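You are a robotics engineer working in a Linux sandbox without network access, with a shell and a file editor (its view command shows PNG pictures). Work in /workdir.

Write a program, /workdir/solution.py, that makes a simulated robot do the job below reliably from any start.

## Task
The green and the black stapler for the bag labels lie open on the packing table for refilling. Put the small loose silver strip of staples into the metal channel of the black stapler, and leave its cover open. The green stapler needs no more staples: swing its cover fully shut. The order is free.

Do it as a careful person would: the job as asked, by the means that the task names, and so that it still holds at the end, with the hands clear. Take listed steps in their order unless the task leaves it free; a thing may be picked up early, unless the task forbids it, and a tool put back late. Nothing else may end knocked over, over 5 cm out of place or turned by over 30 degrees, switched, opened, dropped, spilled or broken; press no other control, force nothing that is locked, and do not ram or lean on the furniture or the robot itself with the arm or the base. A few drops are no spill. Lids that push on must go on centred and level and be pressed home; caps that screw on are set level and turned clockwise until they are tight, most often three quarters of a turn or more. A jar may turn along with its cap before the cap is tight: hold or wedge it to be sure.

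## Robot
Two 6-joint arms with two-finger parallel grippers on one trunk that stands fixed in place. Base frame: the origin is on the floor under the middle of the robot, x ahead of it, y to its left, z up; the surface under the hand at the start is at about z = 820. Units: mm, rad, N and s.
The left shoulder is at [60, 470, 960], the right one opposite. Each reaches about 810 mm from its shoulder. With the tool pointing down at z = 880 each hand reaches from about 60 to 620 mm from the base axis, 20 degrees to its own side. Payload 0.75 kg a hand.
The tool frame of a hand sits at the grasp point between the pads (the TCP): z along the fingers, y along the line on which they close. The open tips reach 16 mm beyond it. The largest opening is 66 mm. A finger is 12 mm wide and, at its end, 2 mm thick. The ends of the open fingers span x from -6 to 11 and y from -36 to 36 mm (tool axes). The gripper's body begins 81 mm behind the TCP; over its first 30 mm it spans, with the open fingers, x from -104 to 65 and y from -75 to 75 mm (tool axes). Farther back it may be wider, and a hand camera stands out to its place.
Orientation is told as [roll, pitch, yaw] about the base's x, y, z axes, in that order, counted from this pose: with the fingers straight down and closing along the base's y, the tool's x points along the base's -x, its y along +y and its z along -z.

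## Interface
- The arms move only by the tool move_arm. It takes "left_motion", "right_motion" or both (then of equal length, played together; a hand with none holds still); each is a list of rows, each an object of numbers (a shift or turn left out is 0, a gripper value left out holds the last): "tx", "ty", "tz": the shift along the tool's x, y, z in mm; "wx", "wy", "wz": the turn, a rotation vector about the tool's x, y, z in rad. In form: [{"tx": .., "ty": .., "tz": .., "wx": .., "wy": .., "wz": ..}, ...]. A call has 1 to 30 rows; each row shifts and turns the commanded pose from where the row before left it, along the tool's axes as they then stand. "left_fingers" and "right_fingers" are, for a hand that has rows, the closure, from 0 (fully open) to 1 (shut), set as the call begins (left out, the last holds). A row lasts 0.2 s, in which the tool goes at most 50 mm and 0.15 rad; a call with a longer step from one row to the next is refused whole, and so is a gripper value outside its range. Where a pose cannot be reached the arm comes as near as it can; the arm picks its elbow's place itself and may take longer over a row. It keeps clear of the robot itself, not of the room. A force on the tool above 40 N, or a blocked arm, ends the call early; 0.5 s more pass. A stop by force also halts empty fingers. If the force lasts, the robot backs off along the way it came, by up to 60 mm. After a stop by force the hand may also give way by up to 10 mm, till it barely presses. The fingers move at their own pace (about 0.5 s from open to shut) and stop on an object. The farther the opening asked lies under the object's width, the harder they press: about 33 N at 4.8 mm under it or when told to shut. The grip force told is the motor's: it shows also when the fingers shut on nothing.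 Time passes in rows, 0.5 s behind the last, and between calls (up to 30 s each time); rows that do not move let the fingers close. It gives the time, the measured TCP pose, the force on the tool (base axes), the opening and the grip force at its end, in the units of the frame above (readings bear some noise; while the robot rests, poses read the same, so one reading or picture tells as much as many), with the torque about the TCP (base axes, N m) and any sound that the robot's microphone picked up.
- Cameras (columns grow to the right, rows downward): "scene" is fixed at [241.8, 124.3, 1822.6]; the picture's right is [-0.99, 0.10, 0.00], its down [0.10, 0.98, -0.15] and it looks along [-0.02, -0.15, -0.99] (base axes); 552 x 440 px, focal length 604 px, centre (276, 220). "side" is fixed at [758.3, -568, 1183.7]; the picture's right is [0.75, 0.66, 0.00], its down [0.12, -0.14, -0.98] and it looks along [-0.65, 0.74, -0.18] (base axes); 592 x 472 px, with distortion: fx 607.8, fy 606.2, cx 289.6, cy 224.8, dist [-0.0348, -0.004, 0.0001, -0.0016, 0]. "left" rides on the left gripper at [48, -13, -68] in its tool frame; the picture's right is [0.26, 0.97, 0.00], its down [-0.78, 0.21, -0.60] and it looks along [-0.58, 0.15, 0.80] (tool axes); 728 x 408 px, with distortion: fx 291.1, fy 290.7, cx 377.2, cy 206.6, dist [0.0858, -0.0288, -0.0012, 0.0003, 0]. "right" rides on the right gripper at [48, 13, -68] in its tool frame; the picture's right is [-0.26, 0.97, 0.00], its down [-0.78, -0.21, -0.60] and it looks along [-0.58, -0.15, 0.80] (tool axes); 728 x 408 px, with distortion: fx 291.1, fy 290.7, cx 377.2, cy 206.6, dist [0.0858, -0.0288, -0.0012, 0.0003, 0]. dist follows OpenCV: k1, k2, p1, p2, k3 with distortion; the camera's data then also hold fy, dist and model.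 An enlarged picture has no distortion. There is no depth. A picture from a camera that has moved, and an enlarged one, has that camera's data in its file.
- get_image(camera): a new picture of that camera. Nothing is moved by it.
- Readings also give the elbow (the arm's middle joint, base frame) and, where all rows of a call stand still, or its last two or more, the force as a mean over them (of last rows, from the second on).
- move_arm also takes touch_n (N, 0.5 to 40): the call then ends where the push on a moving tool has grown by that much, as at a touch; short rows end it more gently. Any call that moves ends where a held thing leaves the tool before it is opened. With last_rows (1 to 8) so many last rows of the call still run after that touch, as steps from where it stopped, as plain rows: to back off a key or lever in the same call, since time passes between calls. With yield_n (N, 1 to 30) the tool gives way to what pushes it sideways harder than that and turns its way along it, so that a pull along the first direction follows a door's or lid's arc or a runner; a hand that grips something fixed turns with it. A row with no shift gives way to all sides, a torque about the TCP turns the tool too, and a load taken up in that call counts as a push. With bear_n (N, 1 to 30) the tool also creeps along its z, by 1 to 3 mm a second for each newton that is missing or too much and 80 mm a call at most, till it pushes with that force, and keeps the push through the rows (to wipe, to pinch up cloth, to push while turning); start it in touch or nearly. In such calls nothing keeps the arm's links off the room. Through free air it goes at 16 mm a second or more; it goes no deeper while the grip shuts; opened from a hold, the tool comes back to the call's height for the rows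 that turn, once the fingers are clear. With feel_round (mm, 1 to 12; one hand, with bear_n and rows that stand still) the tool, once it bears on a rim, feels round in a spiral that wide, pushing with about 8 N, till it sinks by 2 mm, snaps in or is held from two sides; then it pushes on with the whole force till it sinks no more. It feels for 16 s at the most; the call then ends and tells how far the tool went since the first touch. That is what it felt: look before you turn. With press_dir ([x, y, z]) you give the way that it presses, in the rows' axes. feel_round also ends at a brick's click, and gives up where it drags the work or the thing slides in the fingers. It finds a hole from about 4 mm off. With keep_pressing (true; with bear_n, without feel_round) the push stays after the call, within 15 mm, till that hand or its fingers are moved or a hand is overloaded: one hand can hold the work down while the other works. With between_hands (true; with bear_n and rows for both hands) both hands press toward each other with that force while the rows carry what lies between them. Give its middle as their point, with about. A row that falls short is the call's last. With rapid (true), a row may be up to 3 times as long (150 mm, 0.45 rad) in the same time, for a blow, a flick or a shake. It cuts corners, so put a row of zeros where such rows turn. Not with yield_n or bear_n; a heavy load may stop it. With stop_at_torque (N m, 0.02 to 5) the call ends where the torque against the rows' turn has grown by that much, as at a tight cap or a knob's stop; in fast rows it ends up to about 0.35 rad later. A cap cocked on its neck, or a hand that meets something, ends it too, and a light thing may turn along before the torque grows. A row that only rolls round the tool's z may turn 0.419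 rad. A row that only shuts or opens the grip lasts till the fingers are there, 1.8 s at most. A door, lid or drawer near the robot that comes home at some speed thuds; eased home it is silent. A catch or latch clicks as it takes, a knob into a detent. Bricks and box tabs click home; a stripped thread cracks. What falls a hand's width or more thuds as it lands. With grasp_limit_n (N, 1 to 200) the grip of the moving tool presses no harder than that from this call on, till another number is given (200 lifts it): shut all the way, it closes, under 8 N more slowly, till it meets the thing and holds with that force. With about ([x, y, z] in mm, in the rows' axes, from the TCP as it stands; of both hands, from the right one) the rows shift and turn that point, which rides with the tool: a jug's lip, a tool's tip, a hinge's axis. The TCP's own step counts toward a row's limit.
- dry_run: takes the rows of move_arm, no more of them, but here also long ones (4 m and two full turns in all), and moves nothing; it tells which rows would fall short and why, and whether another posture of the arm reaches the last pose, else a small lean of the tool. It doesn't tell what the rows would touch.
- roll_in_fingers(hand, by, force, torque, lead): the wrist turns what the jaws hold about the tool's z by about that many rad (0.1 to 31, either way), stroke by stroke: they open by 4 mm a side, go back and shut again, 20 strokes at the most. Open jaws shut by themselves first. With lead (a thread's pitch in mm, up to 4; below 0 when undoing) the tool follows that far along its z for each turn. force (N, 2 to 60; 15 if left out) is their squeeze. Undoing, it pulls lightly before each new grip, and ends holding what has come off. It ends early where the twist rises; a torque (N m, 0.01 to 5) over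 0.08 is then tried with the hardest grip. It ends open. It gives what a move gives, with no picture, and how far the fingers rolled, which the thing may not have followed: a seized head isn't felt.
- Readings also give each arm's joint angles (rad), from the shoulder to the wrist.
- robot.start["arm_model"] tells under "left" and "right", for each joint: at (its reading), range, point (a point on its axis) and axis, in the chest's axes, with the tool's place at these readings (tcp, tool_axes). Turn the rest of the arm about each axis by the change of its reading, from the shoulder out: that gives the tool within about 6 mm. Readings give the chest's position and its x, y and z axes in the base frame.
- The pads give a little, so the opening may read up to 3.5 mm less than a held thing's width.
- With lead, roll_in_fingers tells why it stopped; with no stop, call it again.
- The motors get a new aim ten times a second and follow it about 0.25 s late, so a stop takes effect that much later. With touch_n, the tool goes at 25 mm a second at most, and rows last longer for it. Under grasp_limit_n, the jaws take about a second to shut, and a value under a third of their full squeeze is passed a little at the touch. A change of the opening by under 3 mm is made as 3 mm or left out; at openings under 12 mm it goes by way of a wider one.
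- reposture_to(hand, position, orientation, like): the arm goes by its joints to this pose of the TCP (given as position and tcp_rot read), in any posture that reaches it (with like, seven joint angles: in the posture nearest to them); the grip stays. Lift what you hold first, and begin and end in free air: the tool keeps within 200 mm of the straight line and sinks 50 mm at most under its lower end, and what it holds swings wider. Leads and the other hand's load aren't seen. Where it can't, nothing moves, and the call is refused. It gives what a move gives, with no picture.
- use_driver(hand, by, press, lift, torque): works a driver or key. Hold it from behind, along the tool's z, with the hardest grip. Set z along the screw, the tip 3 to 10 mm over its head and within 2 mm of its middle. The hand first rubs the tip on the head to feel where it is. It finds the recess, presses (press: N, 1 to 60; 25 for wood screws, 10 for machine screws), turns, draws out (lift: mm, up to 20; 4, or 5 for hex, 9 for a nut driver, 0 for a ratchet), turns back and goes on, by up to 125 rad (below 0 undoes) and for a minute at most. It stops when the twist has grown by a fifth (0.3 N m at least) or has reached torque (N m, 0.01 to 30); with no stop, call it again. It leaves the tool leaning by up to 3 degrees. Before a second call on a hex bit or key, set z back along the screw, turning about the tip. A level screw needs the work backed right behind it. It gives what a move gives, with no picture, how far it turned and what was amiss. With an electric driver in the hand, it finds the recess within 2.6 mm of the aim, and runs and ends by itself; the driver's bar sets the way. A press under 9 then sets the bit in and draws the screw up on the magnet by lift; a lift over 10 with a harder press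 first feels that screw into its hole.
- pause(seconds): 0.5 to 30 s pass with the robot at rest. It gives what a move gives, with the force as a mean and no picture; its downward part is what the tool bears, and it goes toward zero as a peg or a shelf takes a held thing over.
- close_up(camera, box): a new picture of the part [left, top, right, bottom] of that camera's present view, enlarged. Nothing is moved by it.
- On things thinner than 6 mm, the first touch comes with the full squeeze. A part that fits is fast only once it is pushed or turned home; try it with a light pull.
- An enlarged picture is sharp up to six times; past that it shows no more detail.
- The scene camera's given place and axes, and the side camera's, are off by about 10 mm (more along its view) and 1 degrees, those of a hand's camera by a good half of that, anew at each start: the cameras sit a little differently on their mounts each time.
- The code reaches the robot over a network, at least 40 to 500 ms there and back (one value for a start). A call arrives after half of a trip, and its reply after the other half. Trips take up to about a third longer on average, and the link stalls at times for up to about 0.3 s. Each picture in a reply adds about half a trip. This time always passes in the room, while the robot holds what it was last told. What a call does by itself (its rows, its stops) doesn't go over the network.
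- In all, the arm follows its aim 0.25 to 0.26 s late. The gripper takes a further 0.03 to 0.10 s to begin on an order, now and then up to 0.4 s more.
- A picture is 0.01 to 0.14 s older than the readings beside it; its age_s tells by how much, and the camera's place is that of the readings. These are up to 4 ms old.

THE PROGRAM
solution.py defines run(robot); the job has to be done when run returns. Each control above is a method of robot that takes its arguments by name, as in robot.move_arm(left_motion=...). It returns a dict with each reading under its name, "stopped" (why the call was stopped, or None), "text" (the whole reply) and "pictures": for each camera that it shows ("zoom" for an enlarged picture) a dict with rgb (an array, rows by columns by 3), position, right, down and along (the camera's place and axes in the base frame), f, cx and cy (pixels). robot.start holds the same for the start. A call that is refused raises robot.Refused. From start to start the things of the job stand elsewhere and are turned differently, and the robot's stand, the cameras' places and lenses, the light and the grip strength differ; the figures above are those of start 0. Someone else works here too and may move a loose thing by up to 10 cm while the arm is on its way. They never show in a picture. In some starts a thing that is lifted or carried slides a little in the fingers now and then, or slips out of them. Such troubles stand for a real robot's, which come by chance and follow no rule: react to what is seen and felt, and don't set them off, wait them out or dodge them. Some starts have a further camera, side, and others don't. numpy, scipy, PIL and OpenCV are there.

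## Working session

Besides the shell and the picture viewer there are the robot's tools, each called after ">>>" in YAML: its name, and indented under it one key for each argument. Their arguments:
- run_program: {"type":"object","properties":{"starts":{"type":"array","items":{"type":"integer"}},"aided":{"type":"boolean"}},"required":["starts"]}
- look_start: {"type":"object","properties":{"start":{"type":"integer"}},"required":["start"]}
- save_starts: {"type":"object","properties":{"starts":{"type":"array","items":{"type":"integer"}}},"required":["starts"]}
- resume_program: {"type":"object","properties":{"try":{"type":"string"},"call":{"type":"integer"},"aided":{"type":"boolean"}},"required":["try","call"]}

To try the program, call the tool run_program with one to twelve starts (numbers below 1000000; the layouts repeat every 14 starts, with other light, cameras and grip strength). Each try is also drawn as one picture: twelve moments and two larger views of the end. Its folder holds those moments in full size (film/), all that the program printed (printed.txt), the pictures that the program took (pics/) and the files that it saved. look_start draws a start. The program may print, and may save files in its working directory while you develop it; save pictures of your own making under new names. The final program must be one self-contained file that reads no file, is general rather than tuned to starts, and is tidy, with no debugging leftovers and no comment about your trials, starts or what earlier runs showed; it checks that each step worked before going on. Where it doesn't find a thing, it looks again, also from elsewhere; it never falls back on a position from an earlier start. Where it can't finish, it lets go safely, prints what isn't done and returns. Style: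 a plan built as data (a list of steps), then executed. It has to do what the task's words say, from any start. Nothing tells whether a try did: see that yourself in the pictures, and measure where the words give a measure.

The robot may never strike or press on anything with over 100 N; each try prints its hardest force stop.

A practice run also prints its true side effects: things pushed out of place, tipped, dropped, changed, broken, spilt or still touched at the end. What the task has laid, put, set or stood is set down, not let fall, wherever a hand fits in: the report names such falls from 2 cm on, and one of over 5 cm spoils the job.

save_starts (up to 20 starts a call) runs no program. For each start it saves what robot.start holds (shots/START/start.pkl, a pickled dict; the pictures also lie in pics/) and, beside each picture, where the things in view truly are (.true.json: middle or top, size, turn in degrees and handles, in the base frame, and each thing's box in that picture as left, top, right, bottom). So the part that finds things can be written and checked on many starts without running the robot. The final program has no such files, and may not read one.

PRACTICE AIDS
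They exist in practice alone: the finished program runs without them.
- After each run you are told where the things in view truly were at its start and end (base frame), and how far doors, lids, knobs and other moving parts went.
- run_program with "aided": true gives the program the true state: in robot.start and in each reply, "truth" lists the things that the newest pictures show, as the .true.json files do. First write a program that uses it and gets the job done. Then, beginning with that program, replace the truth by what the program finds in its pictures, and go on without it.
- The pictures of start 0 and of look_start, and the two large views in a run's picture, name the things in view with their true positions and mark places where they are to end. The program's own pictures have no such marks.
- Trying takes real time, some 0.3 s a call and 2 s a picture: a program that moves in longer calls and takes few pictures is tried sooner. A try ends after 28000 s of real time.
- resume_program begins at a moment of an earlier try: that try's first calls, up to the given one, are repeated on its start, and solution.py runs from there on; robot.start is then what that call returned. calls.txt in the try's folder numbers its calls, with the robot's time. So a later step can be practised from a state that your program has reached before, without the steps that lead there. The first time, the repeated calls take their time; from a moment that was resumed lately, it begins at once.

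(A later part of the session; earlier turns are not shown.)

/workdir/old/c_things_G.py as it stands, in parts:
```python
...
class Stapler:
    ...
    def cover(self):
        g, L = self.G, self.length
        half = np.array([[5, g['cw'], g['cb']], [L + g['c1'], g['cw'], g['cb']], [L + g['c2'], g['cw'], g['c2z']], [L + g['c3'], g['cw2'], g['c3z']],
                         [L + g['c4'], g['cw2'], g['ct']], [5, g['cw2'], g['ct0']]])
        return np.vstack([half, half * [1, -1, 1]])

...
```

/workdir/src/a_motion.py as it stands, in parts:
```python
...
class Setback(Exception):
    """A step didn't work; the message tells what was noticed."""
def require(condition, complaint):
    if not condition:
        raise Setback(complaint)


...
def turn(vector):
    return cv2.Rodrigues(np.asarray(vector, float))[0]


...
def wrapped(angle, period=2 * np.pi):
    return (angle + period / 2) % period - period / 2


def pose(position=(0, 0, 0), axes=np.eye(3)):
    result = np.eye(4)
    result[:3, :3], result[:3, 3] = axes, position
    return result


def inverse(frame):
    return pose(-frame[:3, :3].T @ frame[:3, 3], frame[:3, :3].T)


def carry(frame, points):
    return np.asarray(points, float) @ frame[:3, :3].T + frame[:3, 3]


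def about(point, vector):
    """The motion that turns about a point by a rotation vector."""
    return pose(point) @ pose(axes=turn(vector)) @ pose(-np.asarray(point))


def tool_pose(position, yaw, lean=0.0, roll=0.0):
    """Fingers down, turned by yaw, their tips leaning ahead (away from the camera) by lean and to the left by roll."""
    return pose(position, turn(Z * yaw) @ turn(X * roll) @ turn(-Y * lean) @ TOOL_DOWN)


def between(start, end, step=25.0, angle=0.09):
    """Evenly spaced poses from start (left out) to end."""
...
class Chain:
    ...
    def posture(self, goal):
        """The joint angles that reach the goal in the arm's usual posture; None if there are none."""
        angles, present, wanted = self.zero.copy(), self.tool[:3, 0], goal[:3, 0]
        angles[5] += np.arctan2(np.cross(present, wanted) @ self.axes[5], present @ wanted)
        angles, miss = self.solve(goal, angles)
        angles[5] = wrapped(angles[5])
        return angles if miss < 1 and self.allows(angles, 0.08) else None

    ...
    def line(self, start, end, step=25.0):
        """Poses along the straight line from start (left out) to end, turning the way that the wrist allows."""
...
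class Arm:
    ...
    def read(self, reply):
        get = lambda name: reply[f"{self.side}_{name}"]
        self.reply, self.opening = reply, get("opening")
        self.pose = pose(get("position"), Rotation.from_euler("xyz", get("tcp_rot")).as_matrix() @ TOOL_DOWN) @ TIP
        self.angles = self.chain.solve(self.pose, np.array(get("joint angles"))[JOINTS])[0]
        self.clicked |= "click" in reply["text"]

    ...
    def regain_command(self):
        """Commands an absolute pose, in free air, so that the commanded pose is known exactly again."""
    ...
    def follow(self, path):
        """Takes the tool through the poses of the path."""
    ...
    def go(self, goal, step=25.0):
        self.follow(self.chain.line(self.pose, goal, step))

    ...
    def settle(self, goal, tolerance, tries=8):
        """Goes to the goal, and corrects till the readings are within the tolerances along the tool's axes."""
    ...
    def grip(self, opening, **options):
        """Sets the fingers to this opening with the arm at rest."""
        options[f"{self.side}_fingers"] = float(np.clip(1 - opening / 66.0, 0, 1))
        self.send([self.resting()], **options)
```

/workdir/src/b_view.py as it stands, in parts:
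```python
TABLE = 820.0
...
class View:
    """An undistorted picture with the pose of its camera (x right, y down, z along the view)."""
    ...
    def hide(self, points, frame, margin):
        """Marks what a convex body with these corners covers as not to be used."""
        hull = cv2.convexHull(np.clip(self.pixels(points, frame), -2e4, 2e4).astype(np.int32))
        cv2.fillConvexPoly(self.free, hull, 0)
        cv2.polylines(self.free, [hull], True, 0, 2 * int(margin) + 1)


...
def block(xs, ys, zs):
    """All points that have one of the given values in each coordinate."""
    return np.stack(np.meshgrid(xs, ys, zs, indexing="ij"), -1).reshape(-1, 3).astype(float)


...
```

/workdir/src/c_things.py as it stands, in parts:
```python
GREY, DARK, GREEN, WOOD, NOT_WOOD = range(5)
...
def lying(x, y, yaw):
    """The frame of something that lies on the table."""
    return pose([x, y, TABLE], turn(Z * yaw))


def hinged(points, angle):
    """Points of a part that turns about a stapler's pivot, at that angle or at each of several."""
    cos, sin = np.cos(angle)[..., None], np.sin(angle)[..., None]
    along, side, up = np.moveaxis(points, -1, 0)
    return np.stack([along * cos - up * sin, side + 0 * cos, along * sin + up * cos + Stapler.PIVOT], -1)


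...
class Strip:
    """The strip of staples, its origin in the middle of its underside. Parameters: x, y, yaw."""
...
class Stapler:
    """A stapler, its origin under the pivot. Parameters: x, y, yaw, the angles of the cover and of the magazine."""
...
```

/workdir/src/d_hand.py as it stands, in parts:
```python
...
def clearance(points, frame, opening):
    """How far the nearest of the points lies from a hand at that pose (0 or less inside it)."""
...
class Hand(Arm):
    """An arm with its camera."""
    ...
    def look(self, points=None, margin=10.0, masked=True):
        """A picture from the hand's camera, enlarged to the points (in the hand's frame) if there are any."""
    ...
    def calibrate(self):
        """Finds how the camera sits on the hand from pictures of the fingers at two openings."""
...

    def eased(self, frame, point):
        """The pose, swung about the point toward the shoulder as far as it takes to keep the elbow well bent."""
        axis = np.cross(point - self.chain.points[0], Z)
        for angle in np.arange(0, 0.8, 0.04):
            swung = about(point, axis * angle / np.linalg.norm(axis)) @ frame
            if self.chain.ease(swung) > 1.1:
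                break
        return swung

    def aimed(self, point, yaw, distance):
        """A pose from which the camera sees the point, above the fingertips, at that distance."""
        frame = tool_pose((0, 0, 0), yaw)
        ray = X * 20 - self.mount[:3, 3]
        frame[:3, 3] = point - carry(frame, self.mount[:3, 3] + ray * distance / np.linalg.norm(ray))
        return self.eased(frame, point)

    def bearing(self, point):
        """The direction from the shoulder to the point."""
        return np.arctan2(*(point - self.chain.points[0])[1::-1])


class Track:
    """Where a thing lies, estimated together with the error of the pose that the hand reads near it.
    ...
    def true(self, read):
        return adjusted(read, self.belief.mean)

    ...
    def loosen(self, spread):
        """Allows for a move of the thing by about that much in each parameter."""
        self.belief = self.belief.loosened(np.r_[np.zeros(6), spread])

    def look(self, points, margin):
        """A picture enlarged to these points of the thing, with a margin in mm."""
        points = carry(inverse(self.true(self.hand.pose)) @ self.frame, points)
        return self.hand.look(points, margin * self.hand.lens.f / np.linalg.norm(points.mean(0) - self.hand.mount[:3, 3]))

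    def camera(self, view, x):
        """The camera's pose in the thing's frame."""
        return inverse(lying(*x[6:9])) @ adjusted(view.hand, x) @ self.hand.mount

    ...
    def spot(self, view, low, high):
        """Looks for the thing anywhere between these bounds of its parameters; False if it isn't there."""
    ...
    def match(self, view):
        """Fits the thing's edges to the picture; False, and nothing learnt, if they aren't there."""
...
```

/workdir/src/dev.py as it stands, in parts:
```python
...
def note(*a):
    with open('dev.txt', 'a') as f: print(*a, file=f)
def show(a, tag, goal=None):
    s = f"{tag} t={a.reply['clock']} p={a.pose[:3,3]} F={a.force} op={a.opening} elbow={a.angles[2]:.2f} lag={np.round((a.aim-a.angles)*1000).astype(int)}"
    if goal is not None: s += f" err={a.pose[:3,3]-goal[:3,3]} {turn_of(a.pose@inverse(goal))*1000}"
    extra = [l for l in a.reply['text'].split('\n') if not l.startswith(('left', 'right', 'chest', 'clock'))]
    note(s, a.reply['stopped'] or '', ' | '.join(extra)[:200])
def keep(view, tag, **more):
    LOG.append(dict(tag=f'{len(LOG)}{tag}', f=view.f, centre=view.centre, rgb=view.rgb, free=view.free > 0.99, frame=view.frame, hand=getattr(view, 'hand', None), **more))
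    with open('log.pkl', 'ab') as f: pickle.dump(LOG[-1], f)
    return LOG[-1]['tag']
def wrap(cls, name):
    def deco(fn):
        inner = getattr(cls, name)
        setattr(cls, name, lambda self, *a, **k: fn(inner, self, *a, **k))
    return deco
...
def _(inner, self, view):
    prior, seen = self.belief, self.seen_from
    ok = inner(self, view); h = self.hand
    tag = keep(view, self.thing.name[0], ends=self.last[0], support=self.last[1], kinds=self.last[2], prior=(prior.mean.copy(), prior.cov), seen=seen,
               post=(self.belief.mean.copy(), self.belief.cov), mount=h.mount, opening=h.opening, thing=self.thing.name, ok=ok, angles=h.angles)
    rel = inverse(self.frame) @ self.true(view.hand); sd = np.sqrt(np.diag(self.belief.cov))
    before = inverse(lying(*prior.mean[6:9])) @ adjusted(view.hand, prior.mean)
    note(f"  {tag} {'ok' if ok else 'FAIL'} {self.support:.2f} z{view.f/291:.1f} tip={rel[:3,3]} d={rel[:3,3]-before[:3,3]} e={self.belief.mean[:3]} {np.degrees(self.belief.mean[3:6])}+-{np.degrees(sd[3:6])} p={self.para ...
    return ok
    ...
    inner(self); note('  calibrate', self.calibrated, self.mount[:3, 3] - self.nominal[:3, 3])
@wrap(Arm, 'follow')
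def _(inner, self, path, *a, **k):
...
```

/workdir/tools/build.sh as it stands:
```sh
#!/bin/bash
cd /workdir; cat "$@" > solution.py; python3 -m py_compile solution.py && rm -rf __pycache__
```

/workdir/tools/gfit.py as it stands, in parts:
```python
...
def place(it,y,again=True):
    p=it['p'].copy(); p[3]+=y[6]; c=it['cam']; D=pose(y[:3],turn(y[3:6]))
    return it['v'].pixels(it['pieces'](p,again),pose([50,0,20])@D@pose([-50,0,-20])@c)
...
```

View /workdir/view/m.png

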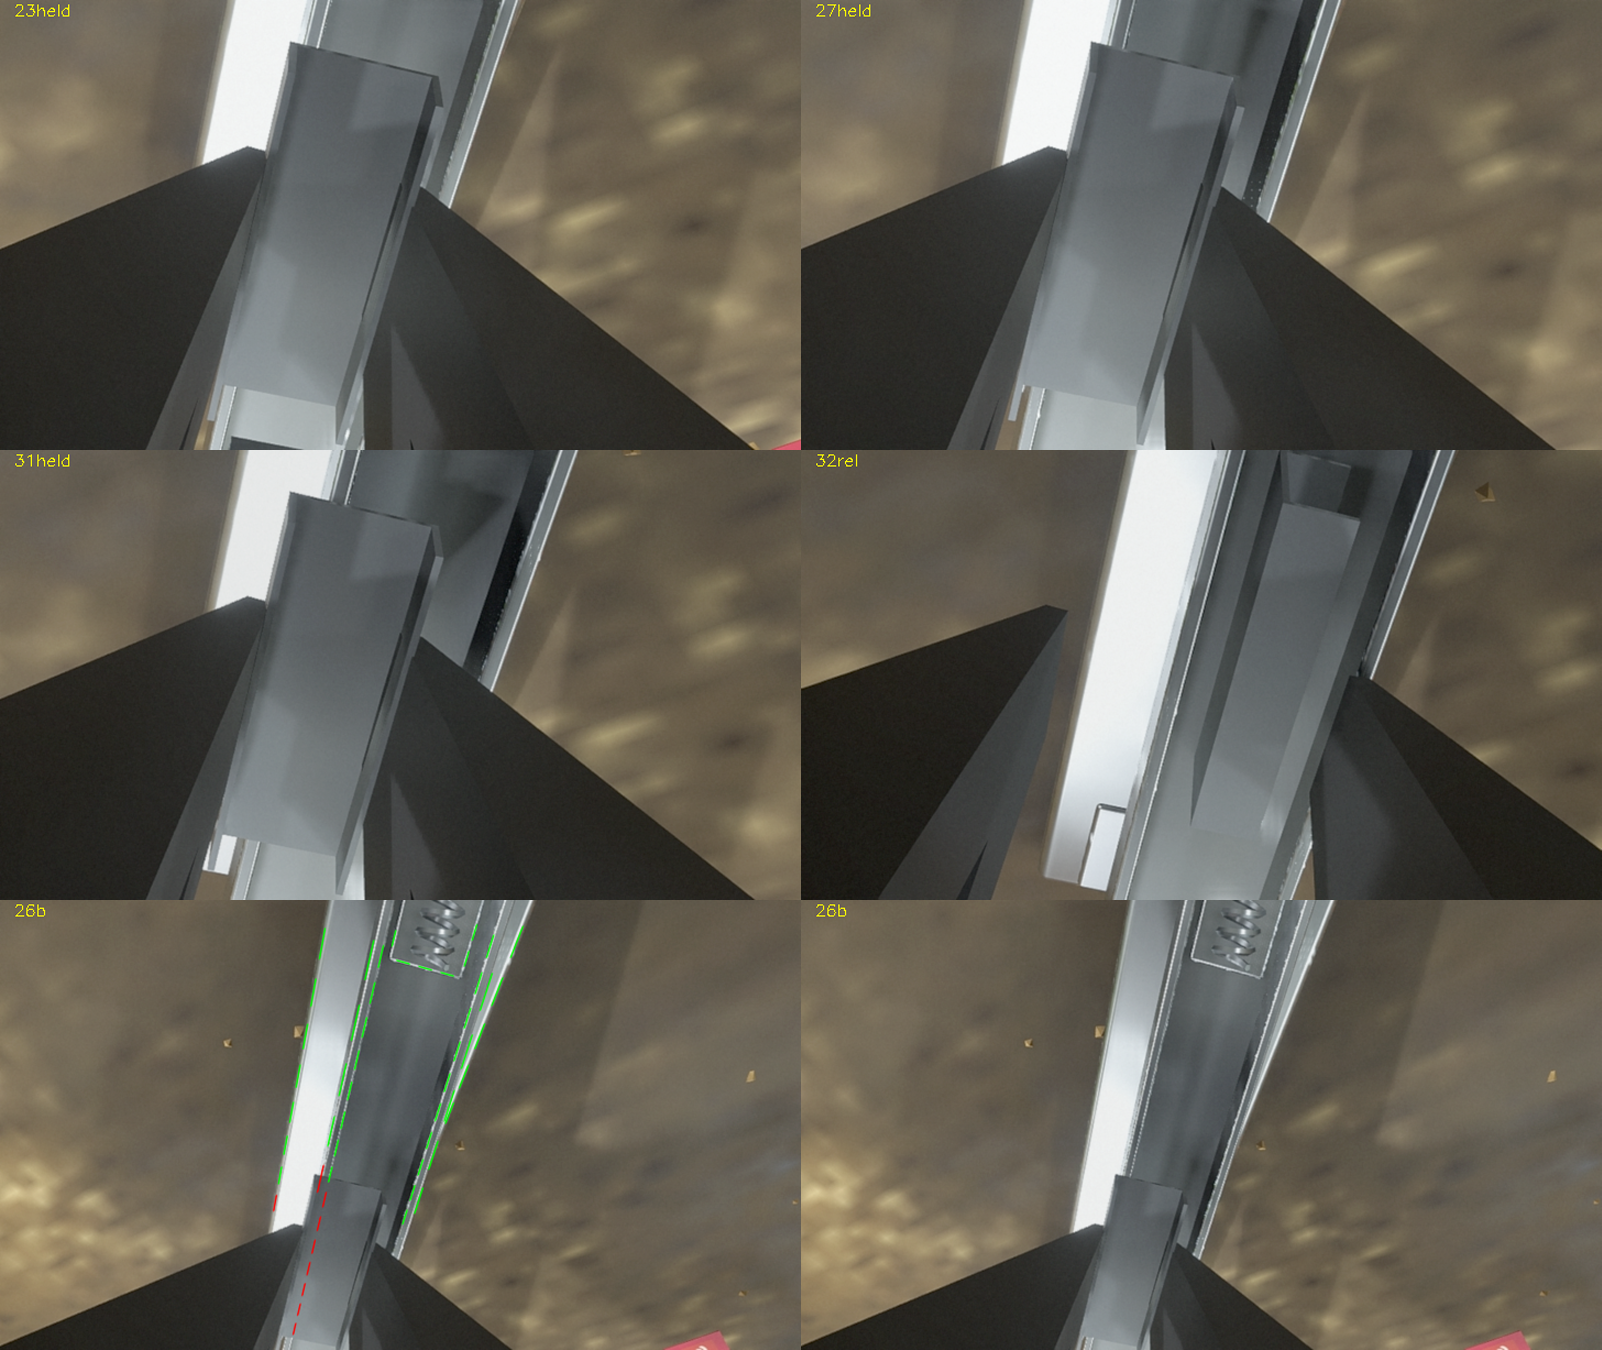

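```bash
cd /workdir && cat > src/e_job.py <<'EOF'


STRIP = Strip()
BLACK_STAPLER = Stapler("black stapler", 123.0, DARK, Stapler.OPEN - 0.1)
GREEN_STAPLER = Stapler("green stapler", 104.5, GREEN, Stapler.SHUT)
WORK_AREA = np.array([[170.0, -450.0], [600.0, 480.0]])
SAFE_HEIGHT = TABLE + 160.0
SEAT = 66.0             # Where along the channel, from the pivot, the middle of the strip goes.


def limits(thing, area):
    """The bounds of a thing's parameters if it lies anywhere in that area."""
    return np.hstack([area, [[-4.0], [4.0]], thing.bounds])


def holding(hold):
    """The hand's pose in the frame of the strip that it holds: so far along it, so high, leaning by so much."""
    return tool_pose((hold[0], 0, hold[1]), 0.0, hold[2])


class Job:
    """The steps of the job and what they have found out."""

    def __init__(self, robot):
        self.robot = robot
        self.left, self.right = Hand(robot, "left"), Hand(robot, "right")
        self.places, self.tracks = {}, {}
        self.hold = None

    def rise(self, hand):
        """Takes the hand up to where nothing on the table is in its way."""
        if hand.pose[2, 3] < SAFE_HEIGHT - 30:
            point = hand.pose[:3, 3]
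            back = hand.pose @ pose(-Z * 45)
            hand.follow(between(hand.pose, back) + between(back, hand.eased(pose(Z * (SAFE_HEIGHT - back[2, 3])) @ back, point)))
        hand.regain_command()

    def park(self, hand):
        """Takes the hand to its own side, out of the scene camera's view of the table."""
        goal = tool_pose([300, 520 if hand is self.left else -520, TABLE + 280], 0.0)
        if np.linalg.norm(hand.pose[:3, 3] - goal[:3, 3]) > 40:
            self.rise(hand)
            hand.go(goal, step=40)

    def overview(self):
        """Notes roughly where the things lie, as the scene camera shows them."""
        for hand in (self.left, self.right):
            self.park(hand)
        view = View(self.robot.get_image(camera="scene")["pictures"]["scene"])
        for thing in (STRIP, BLACK_STAPLER, GREEN_STAPLER):
            params, score = spot(view, thing, *limits(thing, WORK_AREA))
            if score > thing.least_score:
                self.places[thing] = params

    def guesses(self, hand, thing):
        """Where to look for a thing: where it was last seen, where the scene camera shows it now, then all over."""
        if thing in self.places:
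            yield self.places.pop(thing)
        self.overview()
        if thing in self.places:
            yield self.places.pop(thing)
        side = 1 if hand is self.left else -1
        for x, y in ((330, 60), (330, 200), (330, 340), (430, 270), (430, 130), (400, 0)):
            yield np.r_[x, side * y, hand.bearing(np.array([x, side * y, 0])), thing.bounds[1]]

    def lookout(self, hand, thing, params):
        """A pose from which the hand's camera sees the thing well: a stapler from the side."""
        point = carry(lying(*params[:3]), thing.anchor)
        yaw = hand.bearing(point)
        if thing is not STRIP:
            yaw = min(params[2] + np.array([1.7, -1.7]), key=lambda angle: abs(wrapped(angle - yaw)))
        return hand.aimed(point, yaw, 270)

    def find(self, hand, thing):
        """Finds the thing with the hand's camera."""
        for params in self.guesses(hand, thing):
            self.rise(hand)
            hand.go(self.lookout(hand, thing, params), step=40)
            if not hand.calibrated:
                hand.calibrate()
            if hand.opening < 55:
                hand.grip(66)
            track = Track(hand, thing, params)
            if track.spot(hand.look(), *limits(thing, params[:2] + [[-140], [140]])):
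                self.tracks[thing], self.places[thing] = track, track.params
                return
        raise Setback(f"the {thing.name} isn't to be seen")

    def sight(self, thing, margin, points=None):
        """Checks that the thing is where it's expected, and refines its place."""
        track = self.tracks[thing]
        view = track.look(thing.body(track.params) if points is None else points, margin)
        if self.hold is not None:
            view.hide(carry(inverse(holding(self.hold)), Strip.corners * [1.2, 1.05, 1.2]), self.left.mount, 3)
        require(track.match(view), f"the {thing.name} isn't where it was")
        self.places[thing] = track.params
        return view

    def survey(self, hand, thing):
        """Finds a stapler and looks at it from two places, which also shows how the hand's readings are turned."""
        self.find(hand, thing)
        centre = self.lookout(hand, thing, self.places[thing])
        for shift in (45, -45):
            hand.go(hand.eased(centre @ pose(Y * shift), self.tracks[thing].frame[:3, 3], 0.9))
            self.sight(thing, 15)

    def pinch_cover(self):
        """Takes the cover of the green stapler by its sides."""
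        hand, track = self.right, self.tracks[GREEN_STAPLER]

        def hold(back):
            angle = track.params[3]
            point = hinged(np.array([[80.0, 0, 4 if angle > np.pi / 2 + 0.1 else -2]]), angle)[0]
            return track.read(track.frame @ tool_pose(point, 0.0, np.clip(angle - 0.85, -0.5, 0.52)) @ pose(-Z * back))

        hand.grip(60)
        hand.go(hold(70))
        self.sight(GREEN_STAPLER, 15)
        hand.settle(hold(0), [2, 1, 2])
        hand.grip(0, grasp_limit_n=10)
        require(18 < hand.opening < 28, "the fingers didn't close on the cover")

    def swing_cover(self):
        """Turns the pinched cover about its pivot, as far as the wrist allows or till its catch clicks, and lets go."""
        hand, track = self.right, self.tracks[GREEN_STAPLER]
        start, angle = track.true(hand.pose), track.params[3]
        pivot, axis = carry(track.frame, Z * Stapler.PIVOT), track.frame[:3, 1]
        at = lambda goal: track.read(about(pivot, axis * (angle - goal)) @ start)
        goal = min(max(angle - np.radians(62), Stapler.SHUT + np.radians(4)), angle)
        hand.clicked, home = False, goal < Stapler.SHUT + np.radians(12)
        hand.follow([at(a) for a in np.linspace(angle, goal, int((angle - goal) / 0.05) + 2)[1:]])
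        while home and not hand.clicked and goal > Stapler.SHUT - np.radians(9):
            goal -= np.radians(2.5)
            hand.follow([at(goal)])
        self.latched = hand.clicked
        hand.grip(60)
        hand.go(hand.pose @ pose(-Z * 70))
        track.belief.mean[9] = max(goal, Stapler.SHUT)
        track.loosen([5, 5, 0.05, 0.08, 0])
        self.places[GREEN_STAPLER] = track.params
        hand.go(track.read(self.lookout(hand, GREEN_STAPLER, track.params)))
        self.sight(GREEN_STAPLER, 20)

    def check_cover(self):
        angle = self.places[GREEN_STAPLER][3]
        require(self.latched and angle < Stapler.SHUT + np.radians(5), "the cover isn't home")

    def channel(self, first, last):
        """The corners of that stretch of the channel, in the black stapler's frame."""
        return hinged(block([first, last], [-7, 7], [Stapler.WALL]), Stapler.RISE)

    def seat(self, hold, height=0.0):
        """The true pose of the hand that holds the strip in line with the channel, the fingertips that high over its walls."""
        track = self.tracks[BLACK_STAPLER]
        channel = track.frame @ pose(Z * Stapler.PIVOT, turn(-Y * Stapler.RISE)) @ pose([SEAT, 0, Stapler.WALL])
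        return channel @ holding((hold[0], height + 5 * abs(np.sin(hold[2])), hold[2]))

    def inspect_channel(self):
        """Looks into the channel from where the hand will bring the strip."""
        hand, track = self.left, self.tracks[BLACK_STAPLER]
        for lean in np.radians([0, 4, 8, 12, 16]):
            if hand.chain.ease(track.read(self.seat((0, 0, lean)))) > 1.0:
                break
        for height, margin in ((90, 20), (45, 12), (18, 8)):
            goal = self.seat((0, 0, lean), height)
            hand.go(hand.eased(track.read(goal), goal[:3, 3] - Z * height, 0.9))
            self.sight(BLACK_STAPLER, margin, self.channel(5, 116))

    def grasp(self, flip, lean, roll):
        """The true pose of the hand with its fingertips beside the strip, just clear of the table."""
        frame = self.tracks[STRIP].frame @ tool_pose((0, 0, 0), flip, lean, roll)
        frame[2, 3] += 2.0 + 2.5 * abs(np.sin(lean)) + 3 * abs(np.sin(roll))
        return frame

    def choose_grasp(self, flips):
        """The way of taking the strip that keeps the hand clear of the stapler and the elbow bent, here and at the channel."""
        strip, stapler, chain = self.tracks[STRIP], self.tracks[BLACK_STAPLER], self.left.chain
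        body = carry(stapler.frame, BLACK_STAPLER.body(stapler.params))
        options = []
        for lean in np.radians([0, 4, 8, 12, 16, -4]):
            there = chain.ease(stapler.read(self.seat((0, 0, lean))))
            for flip in flips:
                for roll in np.radians([0, 3, -3, 6, -6, 9, -9]):
                    frame = self.grasp(flip, lean, roll)
                    angles = chain.posture(strip.read(frame))
                    room = min(clearance(body, frame @ pose(-Z * back), 20) for back in (0, 25, 50))
                    if angles is not None and room > 3:
                        cost = (15 * max(0.95 - angles[2], 0) + 15 * max(0.95 - there, 0) + max(20 - room, 0) / 6
                                + 3 * abs(lean) + 10 * abs(roll) + 0.1 * abs(angles[5]) ** 2)
                        options.append((cost, flip, lean, roll))
        require(options, "the hand can't get at the strip")
        return min(options)[1:]

    def pick_strip(self):
        """Closes in on the strip, looking all the way, and lifts it."""
        hand, track = self.left, self.tracks[STRIP]
        way = self.choose_grasp((0.0, np.pi))
        hand.grip(20)
        above = self.grasp(*way) @ pose(-Z * 70)
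        hand.go(hand.eased(track.read(pose(Z * 70) @ above), track.frame[:3, 3]))
        self.sight(STRIP, 25)
        way = self.choose_grasp(way[:1])
        for back, tolerance in ((55, [4, 4, 4]), (22, [3, 3, 2]), (7, [2, 1, 1.5]), (0, [1.5, 0.8, 0.6])):
            goal = track.read(self.grasp(*way) @ pose(-Z * back))
            hand.settle(hand.eased(goal, track.frame[:3, 3], 0.8) if back > 30 else goal, tolerance)
            self.sight(STRIP, 5 + back / 4)
        hand.settle(track.read(self.grasp(*way)), [2, 1, 0.8])
        hand.grip(0, grasp_limit_n=12)
        require(6 < hand.opening < 11, "the fingers didn't close on the strip")
        held = inverse(track.frame @ pose(axes=turn(Z * way[0]))) @ track.true(hand.pose)
        self.hold = np.array([held[0, 3], held[2, 3], np.arcsin(held[0, 2])])
        hand.go(hand.pose @ pose(-Z * 15))

    def route(self, goal):
        """A low path for the left hand to a true pose near the black stapler, around its cover."""
        hand, track = self.left, self.tracks[BLACK_STAPLER]
        body = carry(track.frame, BLACK_STAPLER.body(track.params))
        start = track.true(hand.pose)
        start[2, 3] = goal[2, 3]
        detours = [[]] + [[(along, side * apart) for along, apart in stops] for side in (1, -1) for stops in (
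            [(SEAT, 50)], [(20, 90)], [(-30, 130)], [(-90, 140), (40, 70)], [(-210, 130), (-40, 130), (SEAT, 50)])]
        options = []
        for detour in detours:
            points = [carry(track.frame, [*stop, goal[2, 3] - TABLE]) for stop in detour]
            for late in range(len(points) + 1):
                stops = [start] + [pose(point, (start if k < late else goal)[:3, :3]) for k, point in enumerate(points)] + [goal]
                path = [start] + [frame for a, b in zip(stops, stops[1:]) for frame in hand.chain.line(a, b, 15)]
                room = min(clearance(body, frame, 10) + max(0, 70 - np.linalg.norm(frame[:3, 3] - goal[:3, 3])) / 4 for frame in path)
                ease = min(hand.chain.ease(track.read(frame)) for frame in path[::3])
                options.append((max(30 - room, 0) + 40 * max(0.9 - ease, 0) + 0.05 * len(path), len(options), path))
        return [track.read(frame) for frame in min(options)[2]]

    def carry_strip(self):
        self.left.follow(self.route(self.seat(self.hold, 14)))
        self.sight(BLACK_STAPLER, 8, self.channel(5, 116))

    def insert_strip(self):
        hand, track = self.left, self.tracks[BLACK_STAPLER]
        for height, tolerance in ((9, [4, 1, 1.5]), (4.5, [4, 0.3, 0.7]), (0.5, [5, 0.5, 0.7])):
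            hand.settle(track.read(self.seat(self.hold, height)), tolerance)
            self.sight(BLACK_STAPLER, 4, self.channel(25, SEAT + 10))
            keep(hand.look(carry(inverse(holding(self.hold)),Strip.corners),12),'held',mount=hand.mount,hold=self.hold,opening=hand.opening,post=(track.belief.mean.copy(),))
        hand.grip(20)
        self.hold = None
        keep(track.look(self.channel(SEAT-18,SEAT+18),3),'rel',mount=hand.mount,opening=hand.opening,post=(track.belief.mean.copy(),))
        hand.go(hand.pose @ pose(-Z * 20))
        hand.grip(66)
        self.sight(BLACK_STAPLER, 8, self.channel(5, 116))
        keep(track.look(self.channel(SEAT-22,SEAT+22),3),'end',mount=hand.mount,opening=hand.opening,post=(track.belief.mean.copy(),))
EOF
python3 - <<'EOF'
p='/workdir/src/d_hand.py'; s=open(p).read()
s=s.replace("def eased(self, frame, point):","def eased(self, frame, point, bend=1.1):").replace("self.chain.ease(swung) > 1.1:","self.chain.ease(swung) > bend:")
open(p,'w').write(s)
p='/workdir/src/dev.py'; s=open(p).read()
s=s.replace("F={a.force} ","F={np.linalg.norm(a.reply[a.side+'_contact_force']):.0f} ")
a=s.index("@wrap(Arm, 'follow')")
s=s[:a]+'''@wrap(Arm, 'send')
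def _(inner, self, *a, **k):
    try: inner(self, *a, **k)
    except Setback:
        show(self, '    STOP'); raise
    F = np.linalg.norm(self.reply[self.side + '_contact_force'])
    if F > 33 or 'heard' in self.reply['text']: show(self, '    !')
@wrap(Job, 'choose_grasp')
def _(inner, self, flips):
    way = inner(self, flips); note('  grasp', np.degrees(way)); return way
'''
s=s.replace(''' e={self.belief.mean[:3]} {np.degrees(self.belief.mean[3:6])}+-{np.degrees(sd[3:6])} p={self.params[:2]} {np.degrees(self.params[2:])}")''',''' e={self.belief.mean[2]:.1f} {np.degrees(self.belief.mean[3:6])} p={self.params[:2].round()} {np.degrees(self.params[2:])}")''')
open(p,'w').write(s)
EOF
cat > src/t_job.py <<'EOF'
def run(robot):
    J=Job(robot)
    J.overview()
    J.survey(J.left,BLACK_STAPLER); J.inspect_channel()
    for k in range(3):
      try:
        J.find(J.left,STRIP); J.pick_strip(); show(J.left,'picked'); note('hold',J.hold*[1,1,57.3])
        keep(J.left.look(carry(inverse(holding(J.hold)),Strip.corners),15),'held',mount=J.left.mount,hold=J.hold,opening=J.left.opening)
        J.carry_strip(); J.insert_strip(); break
      except Setback as e:
        print('setback',e); note('SETBACK',e); J.left.grip(30); J.hold=None
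EOF
tools/build.sh src/a_motion.py src/b_view.py src/c_things.py src/d_hand.py src/e_job.py src/dev.py src/t_job.py
```

```text
(no output)
```

>>> run_program:
  starts: [3,5,7,13]

```text
start 3: the program ran to its end; ended at 103 s after 73 calls; force stops 0; side effects: none; picture: runs/017_start3/film.png
truly, at the start (base frame, mm): staple strip middle [446.0, 44.0, 822.0], turned 143.0 degrees; black stapler staple channel top [432.0, -22.0, 848.0], turned -45.0 degrees; green stapler cover middle [350.0, -170.0, 865.0], turned to 125.0 degrees (shut 4.0, open 125.0); green stapler magazine middle [415.0, -235.0, 843.0], turned to 14.0 degrees (shut 14.0, open 0.0); green stapler middle [412.0, -232.0, 835.0], turned -45.0 degrees; sweet bun middle [610.0, 492.0, 839.0]; sweet bun middle [603.0, 550.0, 839.0]; paper label middle [536.0, 318.0, 820.0], its own corners [[502.0, 315.0, 820.0], [517.0, 289.0, 820.0], [570.0, 320.0, 820.0], [555.0, 346.0, 820.0]], 100% lying open; paper label middle [540.0, 300.0, 820.0], its own corners [[507.0, 291.0, 820.0], [526.0, 268.0, 820.0], [573.0, 308.0, 820.0], [554.0, 331.0, 821.0]], 100% lying open; sweet bun middle [547.0, 669.0, 839.0]; paper label middle [532.0, 272.0, 820.0], its own corners [[525.0, 306.0, 821.0], [501.0, 287.0, 820.0], [539.0, 238.0, 820.0], [563.0, 257.0, 820.0]], 100% lying open; paper label middle [548.0, 276.0, 821.0], its own corners [[552.0, 242.0, 821.0], [577.0, 258.0, 821.0], [544.0, 310.0, 821.0], [519.0, 294.0, 821.0]], 100% lying open; sweet bun middle [666.0, 497.0, 839.0]; open film bag middle [664.0, 527.0, 835.0]; paper label middle [568.0, 282.0, 820.0], its own corners [[568.0, 247.0, 820.0], [595.0, 261.0, 820.0], [568.0, 316.0, 821.0], [541.0, 303.0, 821.0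]], 100% lying open; sweet bun middle [659.0, 555.0, 838.0]
truly, at the end (base frame, mm): staple strip middle [415.0, -6.0, 845.0], turned 137.0 degrees; black stapler staple channel top [432.0, -23.0, 848.0], turned -45.0 degrees; green stapler cover middle [350.0, -170.0, 865.0], turned to 125.0 degrees (shut 4.0, open 125.0); black stapler magazine middle [422.0, -13.0, 845.0], turned to 14.0 degrees (shut 14.0, open 0.0); black stapler middle [420.0, -10.0, 835.0], turned -45.0 degrees; black stapler cover middle [346.0, 64.0, 872.0], turned to 125.0 degrees (shut 4.0, open 125.0); paper label middle [532.0, -2.0, 820.0], its own corners [[520.0, -35.0, 820.0], [550.0, -31.0, 820.0], [544.0, 30.0, 820.0], [514.0, 27.0, 820.0]], 100% lying open; staple drawer middle [462.0, 30.0, 725.0], slid to 0.0 (shut 0.0, open 300.0); sweet bun middle [564.0, 81.0, 839.0]; sweet bun middle [563.0, 138.0, 838.0]; sweet bun middle [621.0, 79.0, 839.0]; green stapler middle [412.0, -232.0, 835.0], turned -45.0 degrees; green stapler magazine middle [415.0, -235.0, 843.0], turned to 14.0 degrees (shut 14.0, open 0.0); open film bag middle [621.0, 107.0, 835.0]; sweet bun middle [621.0, 137.0, 839.0]; paper label middle [582.0, 212.0, 821.0], its own corners [[548.0, 208.0, 821.0], [564.0, 183.0, 820.0], [616.0, 216.0, 820.0], [600.0, 241.0, 821.0]], 100% lying open
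truly, parts that move: green stapler cover turns from 4 (shut) to 125 (open) degrees: 125 at the start, 125 to 125 on the way, 125 at the end; green stapler magazine turns from 14 (shut) to 0 (open) degrees: 14 at the start, 14 to 14 on the way, 14 at the end; black stapler magazine turns from 14 (shut) to 0 (open) degrees: 14 at the start, 13.9 to 14 on the way, 14 at the end; label drawer slides from 0 (shut) to 300 (open) mm: 0 at the start, 0 to 0 on the way, 0 at the end; black stapler cover turns from 4 (shut) to 125 (open) degrees: 125 at the start, 125 to 125 on the way, 125 at the end; staple drawer slides from 0 (shut) to 300 (open) mm: 0 at the start, 0 to 0 on the way, 0 at the end

start 5: the program ran to its end; ended at 115 s after 82 calls; force stops 1, the hardest at 40 N; side effects: none; picture: runs/017_start5/film.png
truly, at the start (base frame, mm): staple strip middle [366.0, 218.0, 822.0], turned -89.0 degrees; black stapler staple channel top [382.0, 28.0, 848.0], turned -45.0 degrees; green stapler cover middle [300.0, -120.0, 865.0], turned to 125.0 degrees (shut 4.0, open 125.0); black stapler cover middle [295.0, 115.0, 872.0], turned to 125.0 degrees (shut 4.0, open 125.0); black stapler magazine middle [372.0, 38.0, 845.0], turned to 14.0 degrees (shut 14.0, open 0.0); green stapler magazine middle [365.0, -185.0, 843.0], turned to 14.0 degrees (shut 14.0, open 0.0); black stapler middle [369.0, 41.0, 835.0], turned -45.0 degrees; green stapler middle [362.0, -182.0, 835.0], turned -45.0 degrees; paper label middle [482.0, 48.0, 820.0], its own corners [[470.0, 16.0, 820.0], [500.0, 19.0, 820.0], [494.0, 80.0, 820.0], [464.0, 77.0, 820.0]], 100% lying open; sweet bun middle [514.0, 131.0, 839.0]; sweet bun middle [513.0, 188.0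, 838.0]; sweet bun middle [571.0, 129.0, 839.0]; open film bag middle [571.0, 157.0, 835.0]; sweet bun middle [571.0, 187.0, 839.0]; paper label middle [532.0, 262.0, 821.0], its own corners [[498.0, 258.0, 821.0], [514.0, 233.0, 820.0], [566.0, 266.0, 820.0], [550.0, 291.0, 821.0]], 100% lying open; paper label middle [493.0, 305.0, 821.0], its own corners [[492.0, 339.0, 821.0], [465.0, 325.0, 821.0], [494.0, 270.0, 820.0], [521.0, 285.0, 820.0]], 100% lying open
truly, at the end (base frame, mm): staple strip middle [370.0, 218.0, 822.0], turned -87.0 degrees; black stapler staple channel top [382.0, 28.0, 848.0], turned -45.0 degrees; green stapler cover middle [300.0, -120.0, 865.0], turned to 125.0 degrees (shut 4.0, open 125.0); black stapler cover middle [295.0, 115.0, 872.0], turned to 125.0 degrees (shut 4.0, open 125.0); sweet bun middle [513.0, 188.0, 838.0]; paper label middle [493.0, 305.0, 821.0], its own corners [[492.0, 339.0, 821.0], [465.0, 325.0, 821.0], [494.0, 270.0, 820.0], [521.0, 285.0, 820.0]], 100% lying open; paper label middle [482.0, 322.0, 820.0], its own corners [[475.0, 356.0, 821.0], [451.0, 337.0, 820.0], [489.0, 288.0, 820.0], [513.0, 307.0, 820.0]], 100% lying open; black stapler middle [369.0, 41.0, 835.0], turned -45.0 degrees; paper label middle [508.0, 296.0, 821.0], its own corners [[475.0, 285.0, 821.0], [496.0, 264.0, 820.0], [541.0, 307.0, 820.0], [520.0, 328.0, 821.0]], 100% lying open; sweet bun middle [514.0, 131.0, 839.0]; black stapler magazine middle [372.0, 38.0, 845.0], turned to 14.0 degrees (shut 14.0, open 0.0); paper label middle [526.0, 278.0, 821.0], its own corners [[493.0, 269.0, 821.0], [512.0, 246.0, 820.0], [559.0, 286.0, 820.0], [540.0, 309.0, 821.0]], 100% lying open; paper label middle [532.0, 262.0, 821.0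], its own corners [[498.0, 258.0, 821.0], [514.0, 233.0, 820.0], [566.0, 266.0, 820.0], [550.0, 291.0, 821.0]], 100% lying open; paper label middle [498.0, 326.0, 821.0], its own corners [[502.0, 292.0, 821.0], [527.0, 308.0, 821.0], [494.0, 360.0, 821.0], [469.0, 344.0, 821.0]], 100% lying open; paper label middle [490.0, 350.0, 820.0], its own corners [[457.0, 341.0, 820.0], [476.0, 318.0, 820.0], [523.0, 358.0, 820.0], [504.0, 381.0, 821.0]], 100% lying open; paper label middle [518.0, 332.0, 820.0], its own corners [[518.0, 297.0, 820.0], [545.0, 311.0, 820.0], [518.0, 366.0, 821.0], [491.0, 353.0, 821.0]], 100% lying open
truly, parts that move: green stapler cover turns from 4 (shut) to 125 (open) degrees: 125 at the start, 125 to 125 on the way, 125 at the end; black stapler cover turns from 4 (shut) to 125 (open) degrees: 125 at the start, 125 to 125 on the way, 125 at the end; black stapler magazine turns from 14 (shut) to 0 (open) degrees: 14 at the start, 14 to 14 on the way, 14 at the end; green stapler magazine turns from 14 (shut) to 0 (open) degrees: 14 at the start, 14 to 14 on the way, 14 at the end
setback the left arm was stopped in row 3 (left hand): the force on the tool passed its limit at 40 N (the readings are from after the stop)
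setback the fingers didn't close on the strip
setback the left arm was stopped in row 3 (left hand): the held thing left the tool

start 7: the program ran to its end; ended at 162 s after 105 calls; force stops 0; side effects: none; picture: runs/017_start7/film.png
truly, at the start (base frame, mm): staple strip middle [438.0, 27.0, 822.0], turned 31.0 degrees; black stapler staple channel top [432.0, -72.0, 848.0], turned -45.0 degrees; green stapler cover middle [350.0, -220.0, 865.0], turned to 125.0 degrees (shut 4.0, open 125.0); green stapler magazine middle [415.0, -285.0, 843.0], turned to 14.0 degrees (shut 14.0, open 0.0); green stapler middle [412.0, -282.0, 835.0], turned -45.0 degrees; sweet bun middle [603.0, 500.0, 839.0]; sweet bun middle [547.0, 619.0, 839.0]; sweet bun middle [610.0, 442.0, 839.0]; sweet bun middle [604.0, 620.0, 839.0]; paper label middle [536.0, 268.0, 820.0], its own corners [[502.0, 265.0, 820.0], [517.0, 239.0, 820.0], [570.0, 270.0, 820.0], [555.0, 296.0, 820.0]], 100% lying open; sweet bun middle [659.0, 505.0, 838.0]; open film bag middle [664.0, 477.0, 835.0]; sweet bun middle [666.0, 447.0, 839.0]; open film bag middle [577.0, 677.0, 835.0]; paper label middle [540.0, 250.0, 820.0], its own corners [[507.0, 241.0, 820.0], [526.0, 218.0, 820.0], [573.0, 258.0, 820.0], [554.0, 281.0, 821.0]], 100% lying open; labelled bun bag middle [638.0, -422.0, 856.0], turned -120.0 degrees
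truly, at the end (base frame, mm): staple strip middle [425.0, -66.0, 848.0], turned 136.0 degrees; black stapler staple channel top [432.0, -72.0, 848.0], turned -45.0 degrees; green stapler cover middle [350.0, -220.0, 865.0], turned to 125.0 degrees (shut 4.0, open 125.0); black stapler magazine middle [422.0, -62.0, 845.0], turned to 14.0 degrees (shut 14.0, open 0.0); black stapler middle [419.0, -59.0, 835.0], turned -45.0 degrees; black stapler cover middle [345.0, 15.0, 872.0], turned to 125.0 degrees (shut 4.0, open 125.0); paper label middle [532.0, -52.0, 820.0], its own corners [[520.0, -85.0, 820.0], [550.0, -81.0, 820.0], [544.0, -20.0, 820.0], [514.0, -23.0, 820.0]], 100% lying open; staple drawer middle [462.0, -20.0, 725.0], slid to 0.0 (shut 0.0, open 300.0); sweet bun middle [564.0, 31.0, 839.0]; sweet bun middle [563.0, 88.0, 838.0]; sweet bun middle [621.0, 29.0, 839.0]; green stapler middle [412.0, -282.0, 835.0], turned -45.0 degrees; green stapler magazine middle [415.0, -285.0, 843.0], turned to 14.0 degrees (shut 14.0, open 0.0); open film bag middle [621.0, 57.0, 835.0]; sweet bun middle [621.0, 87.0, 839.0]; paper label middle [582.0, 162.0, 821.0], its own corners [[548.0, 158.0, 821.0], [564.0, 133.0, 820.0], [616.0, 166.0, 820.0], [600.0, 191.0, 821.0]], 100% lying open
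truly, parts that move: green stapler cover turns from 4 (shut) to 125 (open) degrees: 125 at the start, 125 to 125 on the way, 125 at the end; green stapler magazine turns from 14 (shut) to 0 (open) degrees: 14 at the start, 14 to 14 on the way, 14 at the end; black stapler magazine turns from 14 (shut) to 0 (open) degrees: 14 at the start, 14 to 14 on the way, 14 at the end; black stapler cover turns from 4 (shut) to 125 (open) degrees: 125 at the start, 125 to 125 on the way, 125 at the end; staple drawer slides from 0 (shut) to 300 (open) mm: 0 at the start, 0 to 0 on the way, 0 at the end
setback the strip of staples isn't where it was
setback the left arm was stopped in row 3 (left hand): the held thing left the tool

start 13: the program ran to its end; ended at 119 s after 71 calls; force stops 0; side effects: none; picture: runs/017_start13/film.png
truly, at the start (base frame, mm): staple strip middle [266.0, 259.0, 822.0], turned -109.0 degrees; black stapler staple channel top [382.0, 28.0, 848.0], turned -45.0 degrees; green stapler cover middle [300.0, -120.0, 865.0], turned to 125.0 degrees (shut 4.0, open 125.0); black stapler cover middle [295.0, 115.0, 872.0], turned to 125.0 degrees (shut 4.0, open 125.0); black stapler magazine middle [372.0, 38.0, 845.0], turned to 14.0 degrees (shut 14.0, open 0.0); green stapler magazine middle [365.0, -185.0, 843.0], turned to 14.0 degrees (shut 14.0, open 0.0); black stapler middle [369.0, 41.0, 835.0], turned -45.0 degrees; green stapler middle [362.0, -182.0, 835.0], turned -45.0 degrees; paper label middle [482.0, 48.0, 820.0], its own corners [[470.0, 16.0, 820.0], [500.0, 19.0, 820.0], [494.0, 80.0, 820.0], [464.0, 77.0, 820.0]], 100% lying open; sweet bun middle [514.0, 131.0, 839.0]; sweet bun middle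 [513.0, 188.0, 838.0]; sweet bun middle [571.0, 129.0, 839.0]; open film bag middle [571.0, 157.0, 835.0]; sweet bun middle [571.0, 187.0, 839.0]; paper label middle [532.0, 262.0, 821.0], its own corners [[498.0, 258.0, 821.0], [514.0, 233.0, 820.0], [566.0, 266.0, 820.0], [550.0, 291.0, 821.0]], 100% lying open; paper label middle [493.0, 305.0, 821.0], its own corners [[492.0, 339.0, 821.0], [465.0, 325.0, 821.0], [494.0, 270.0, 820.0], [521.0, 285.0, 820.0]], 100% lying open
truly, at the end (base frame, mm): staple strip middle [351.0, 235.0, 822.0], turned -110.0 degrees; black stapler staple channel top [382.0, 28.0, 848.0], turned -45.0 degrees; green stapler cover middle [300.0, -120.0, 865.0], turned to 125.0 degrees (shut 4.0, open 125.0); black stapler cover middle [295.0, 115.0, 872.0], turned to 125.0 degrees (shut 4.0, open 125.0); paper label middle [482.0, 322.0, 820.0], its own corners [[475.0, 356.0, 821.0], [451.0, 337.0, 820.0], [489.0, 288.0, 820.0], [513.0, 307.0, 820.0]], 100% lying open; paper label middle [493.0, 305.0, 821.0], its own corners [[492.0, 339.0, 821.0], [465.0, 325.0, 821.0], [494.0, 270.0, 820.0], [521.0, 285.0, 820.0]], 100% lying open; paper label middle [490.0, 350.0, 820.0], its own corners [[457.0, 341.0, 820.0], [476.0, 318.0, 820.0], [523.0, 358.0, 820.0], [504.0, 381.0, 821.0]], 100% lying open; paper label middle [498.0, 326.0, 821.0], its own corners [[502.0, 292.0, 821.0], [527.0, 308.0, 821.0], [494.0, 360.0, 821.0], [469.0, 344.0, 821.0]], 100% lying open; paper label middle [486.0, 368.0, 820.0], its own corners [[452.0, 365.0, 820.0], [467.0, 339.0, 820.0], [520.0, 370.0, 820.0], [505.0, 396.0, 820.0]], 100% lying open; black stapler middle [369.0, 41.0, 835.0], turned -45.0 degrees; paper label middle [508.0, 296.0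, 821.0], its own corners [[475.0, 285.0, 821.0], [496.0, 264.0, 820.0], [541.0, 307.0, 820.0], [520.0, 328.0, 821.0]], 100% lying open; black stapler magazine middle [372.0, 38.0, 845.0], turned to 14.0 degrees (shut 14.0, open 0.0); sweet bun middle [513.0, 188.0, 838.0]; paper label middle [526.0, 278.0, 821.0], its own corners [[493.0, 269.0, 821.0], [512.0, 246.0, 820.0], [559.0, 286.0, 820.0], [540.0, 309.0, 821.0]], 100% lying open; paper label middle [518.0, 332.0, 820.0], its own corners [[518.0, 297.0, 820.0], [545.0, 311.0, 820.0], [518.0, 366.0, 821.0], [491.0, 353.0, 821.0]], 100% lying open; paper label middle [532.0, 262.0, 821.0], its own corners [[498.0, 258.0, 821.0], [514.0, 233.0, 820.0], [566.0, 266.0, 820.0], [550.0, 291.0, 821.0]], 100% lying open
truly, parts that move: green stapler cover turns from 4 (shut) to 125 (open) degrees: 125 at the start, 125 to 125 on the way, 125 at the end; black stapler cover turns from 4 (shut) to 125 (open) degrees: 125 at the start, 125 to 125 on the way, 125 at the end; black stapler magazine turns from 14 (shut) to 0 (open) degrees: 14 at the start, 14 to 14 on the way, 14 at the end; green stapler magazine turns from 14 (shut) to 0 (open) degrees: 14 at the start, 14 to 14 on the way, 14 at the end
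setback the fingers didn't close on the strip
setback the left arm was stopped in row 4 (left hand): the held thing left the tool
setback the strip of staples isn't where it was
```

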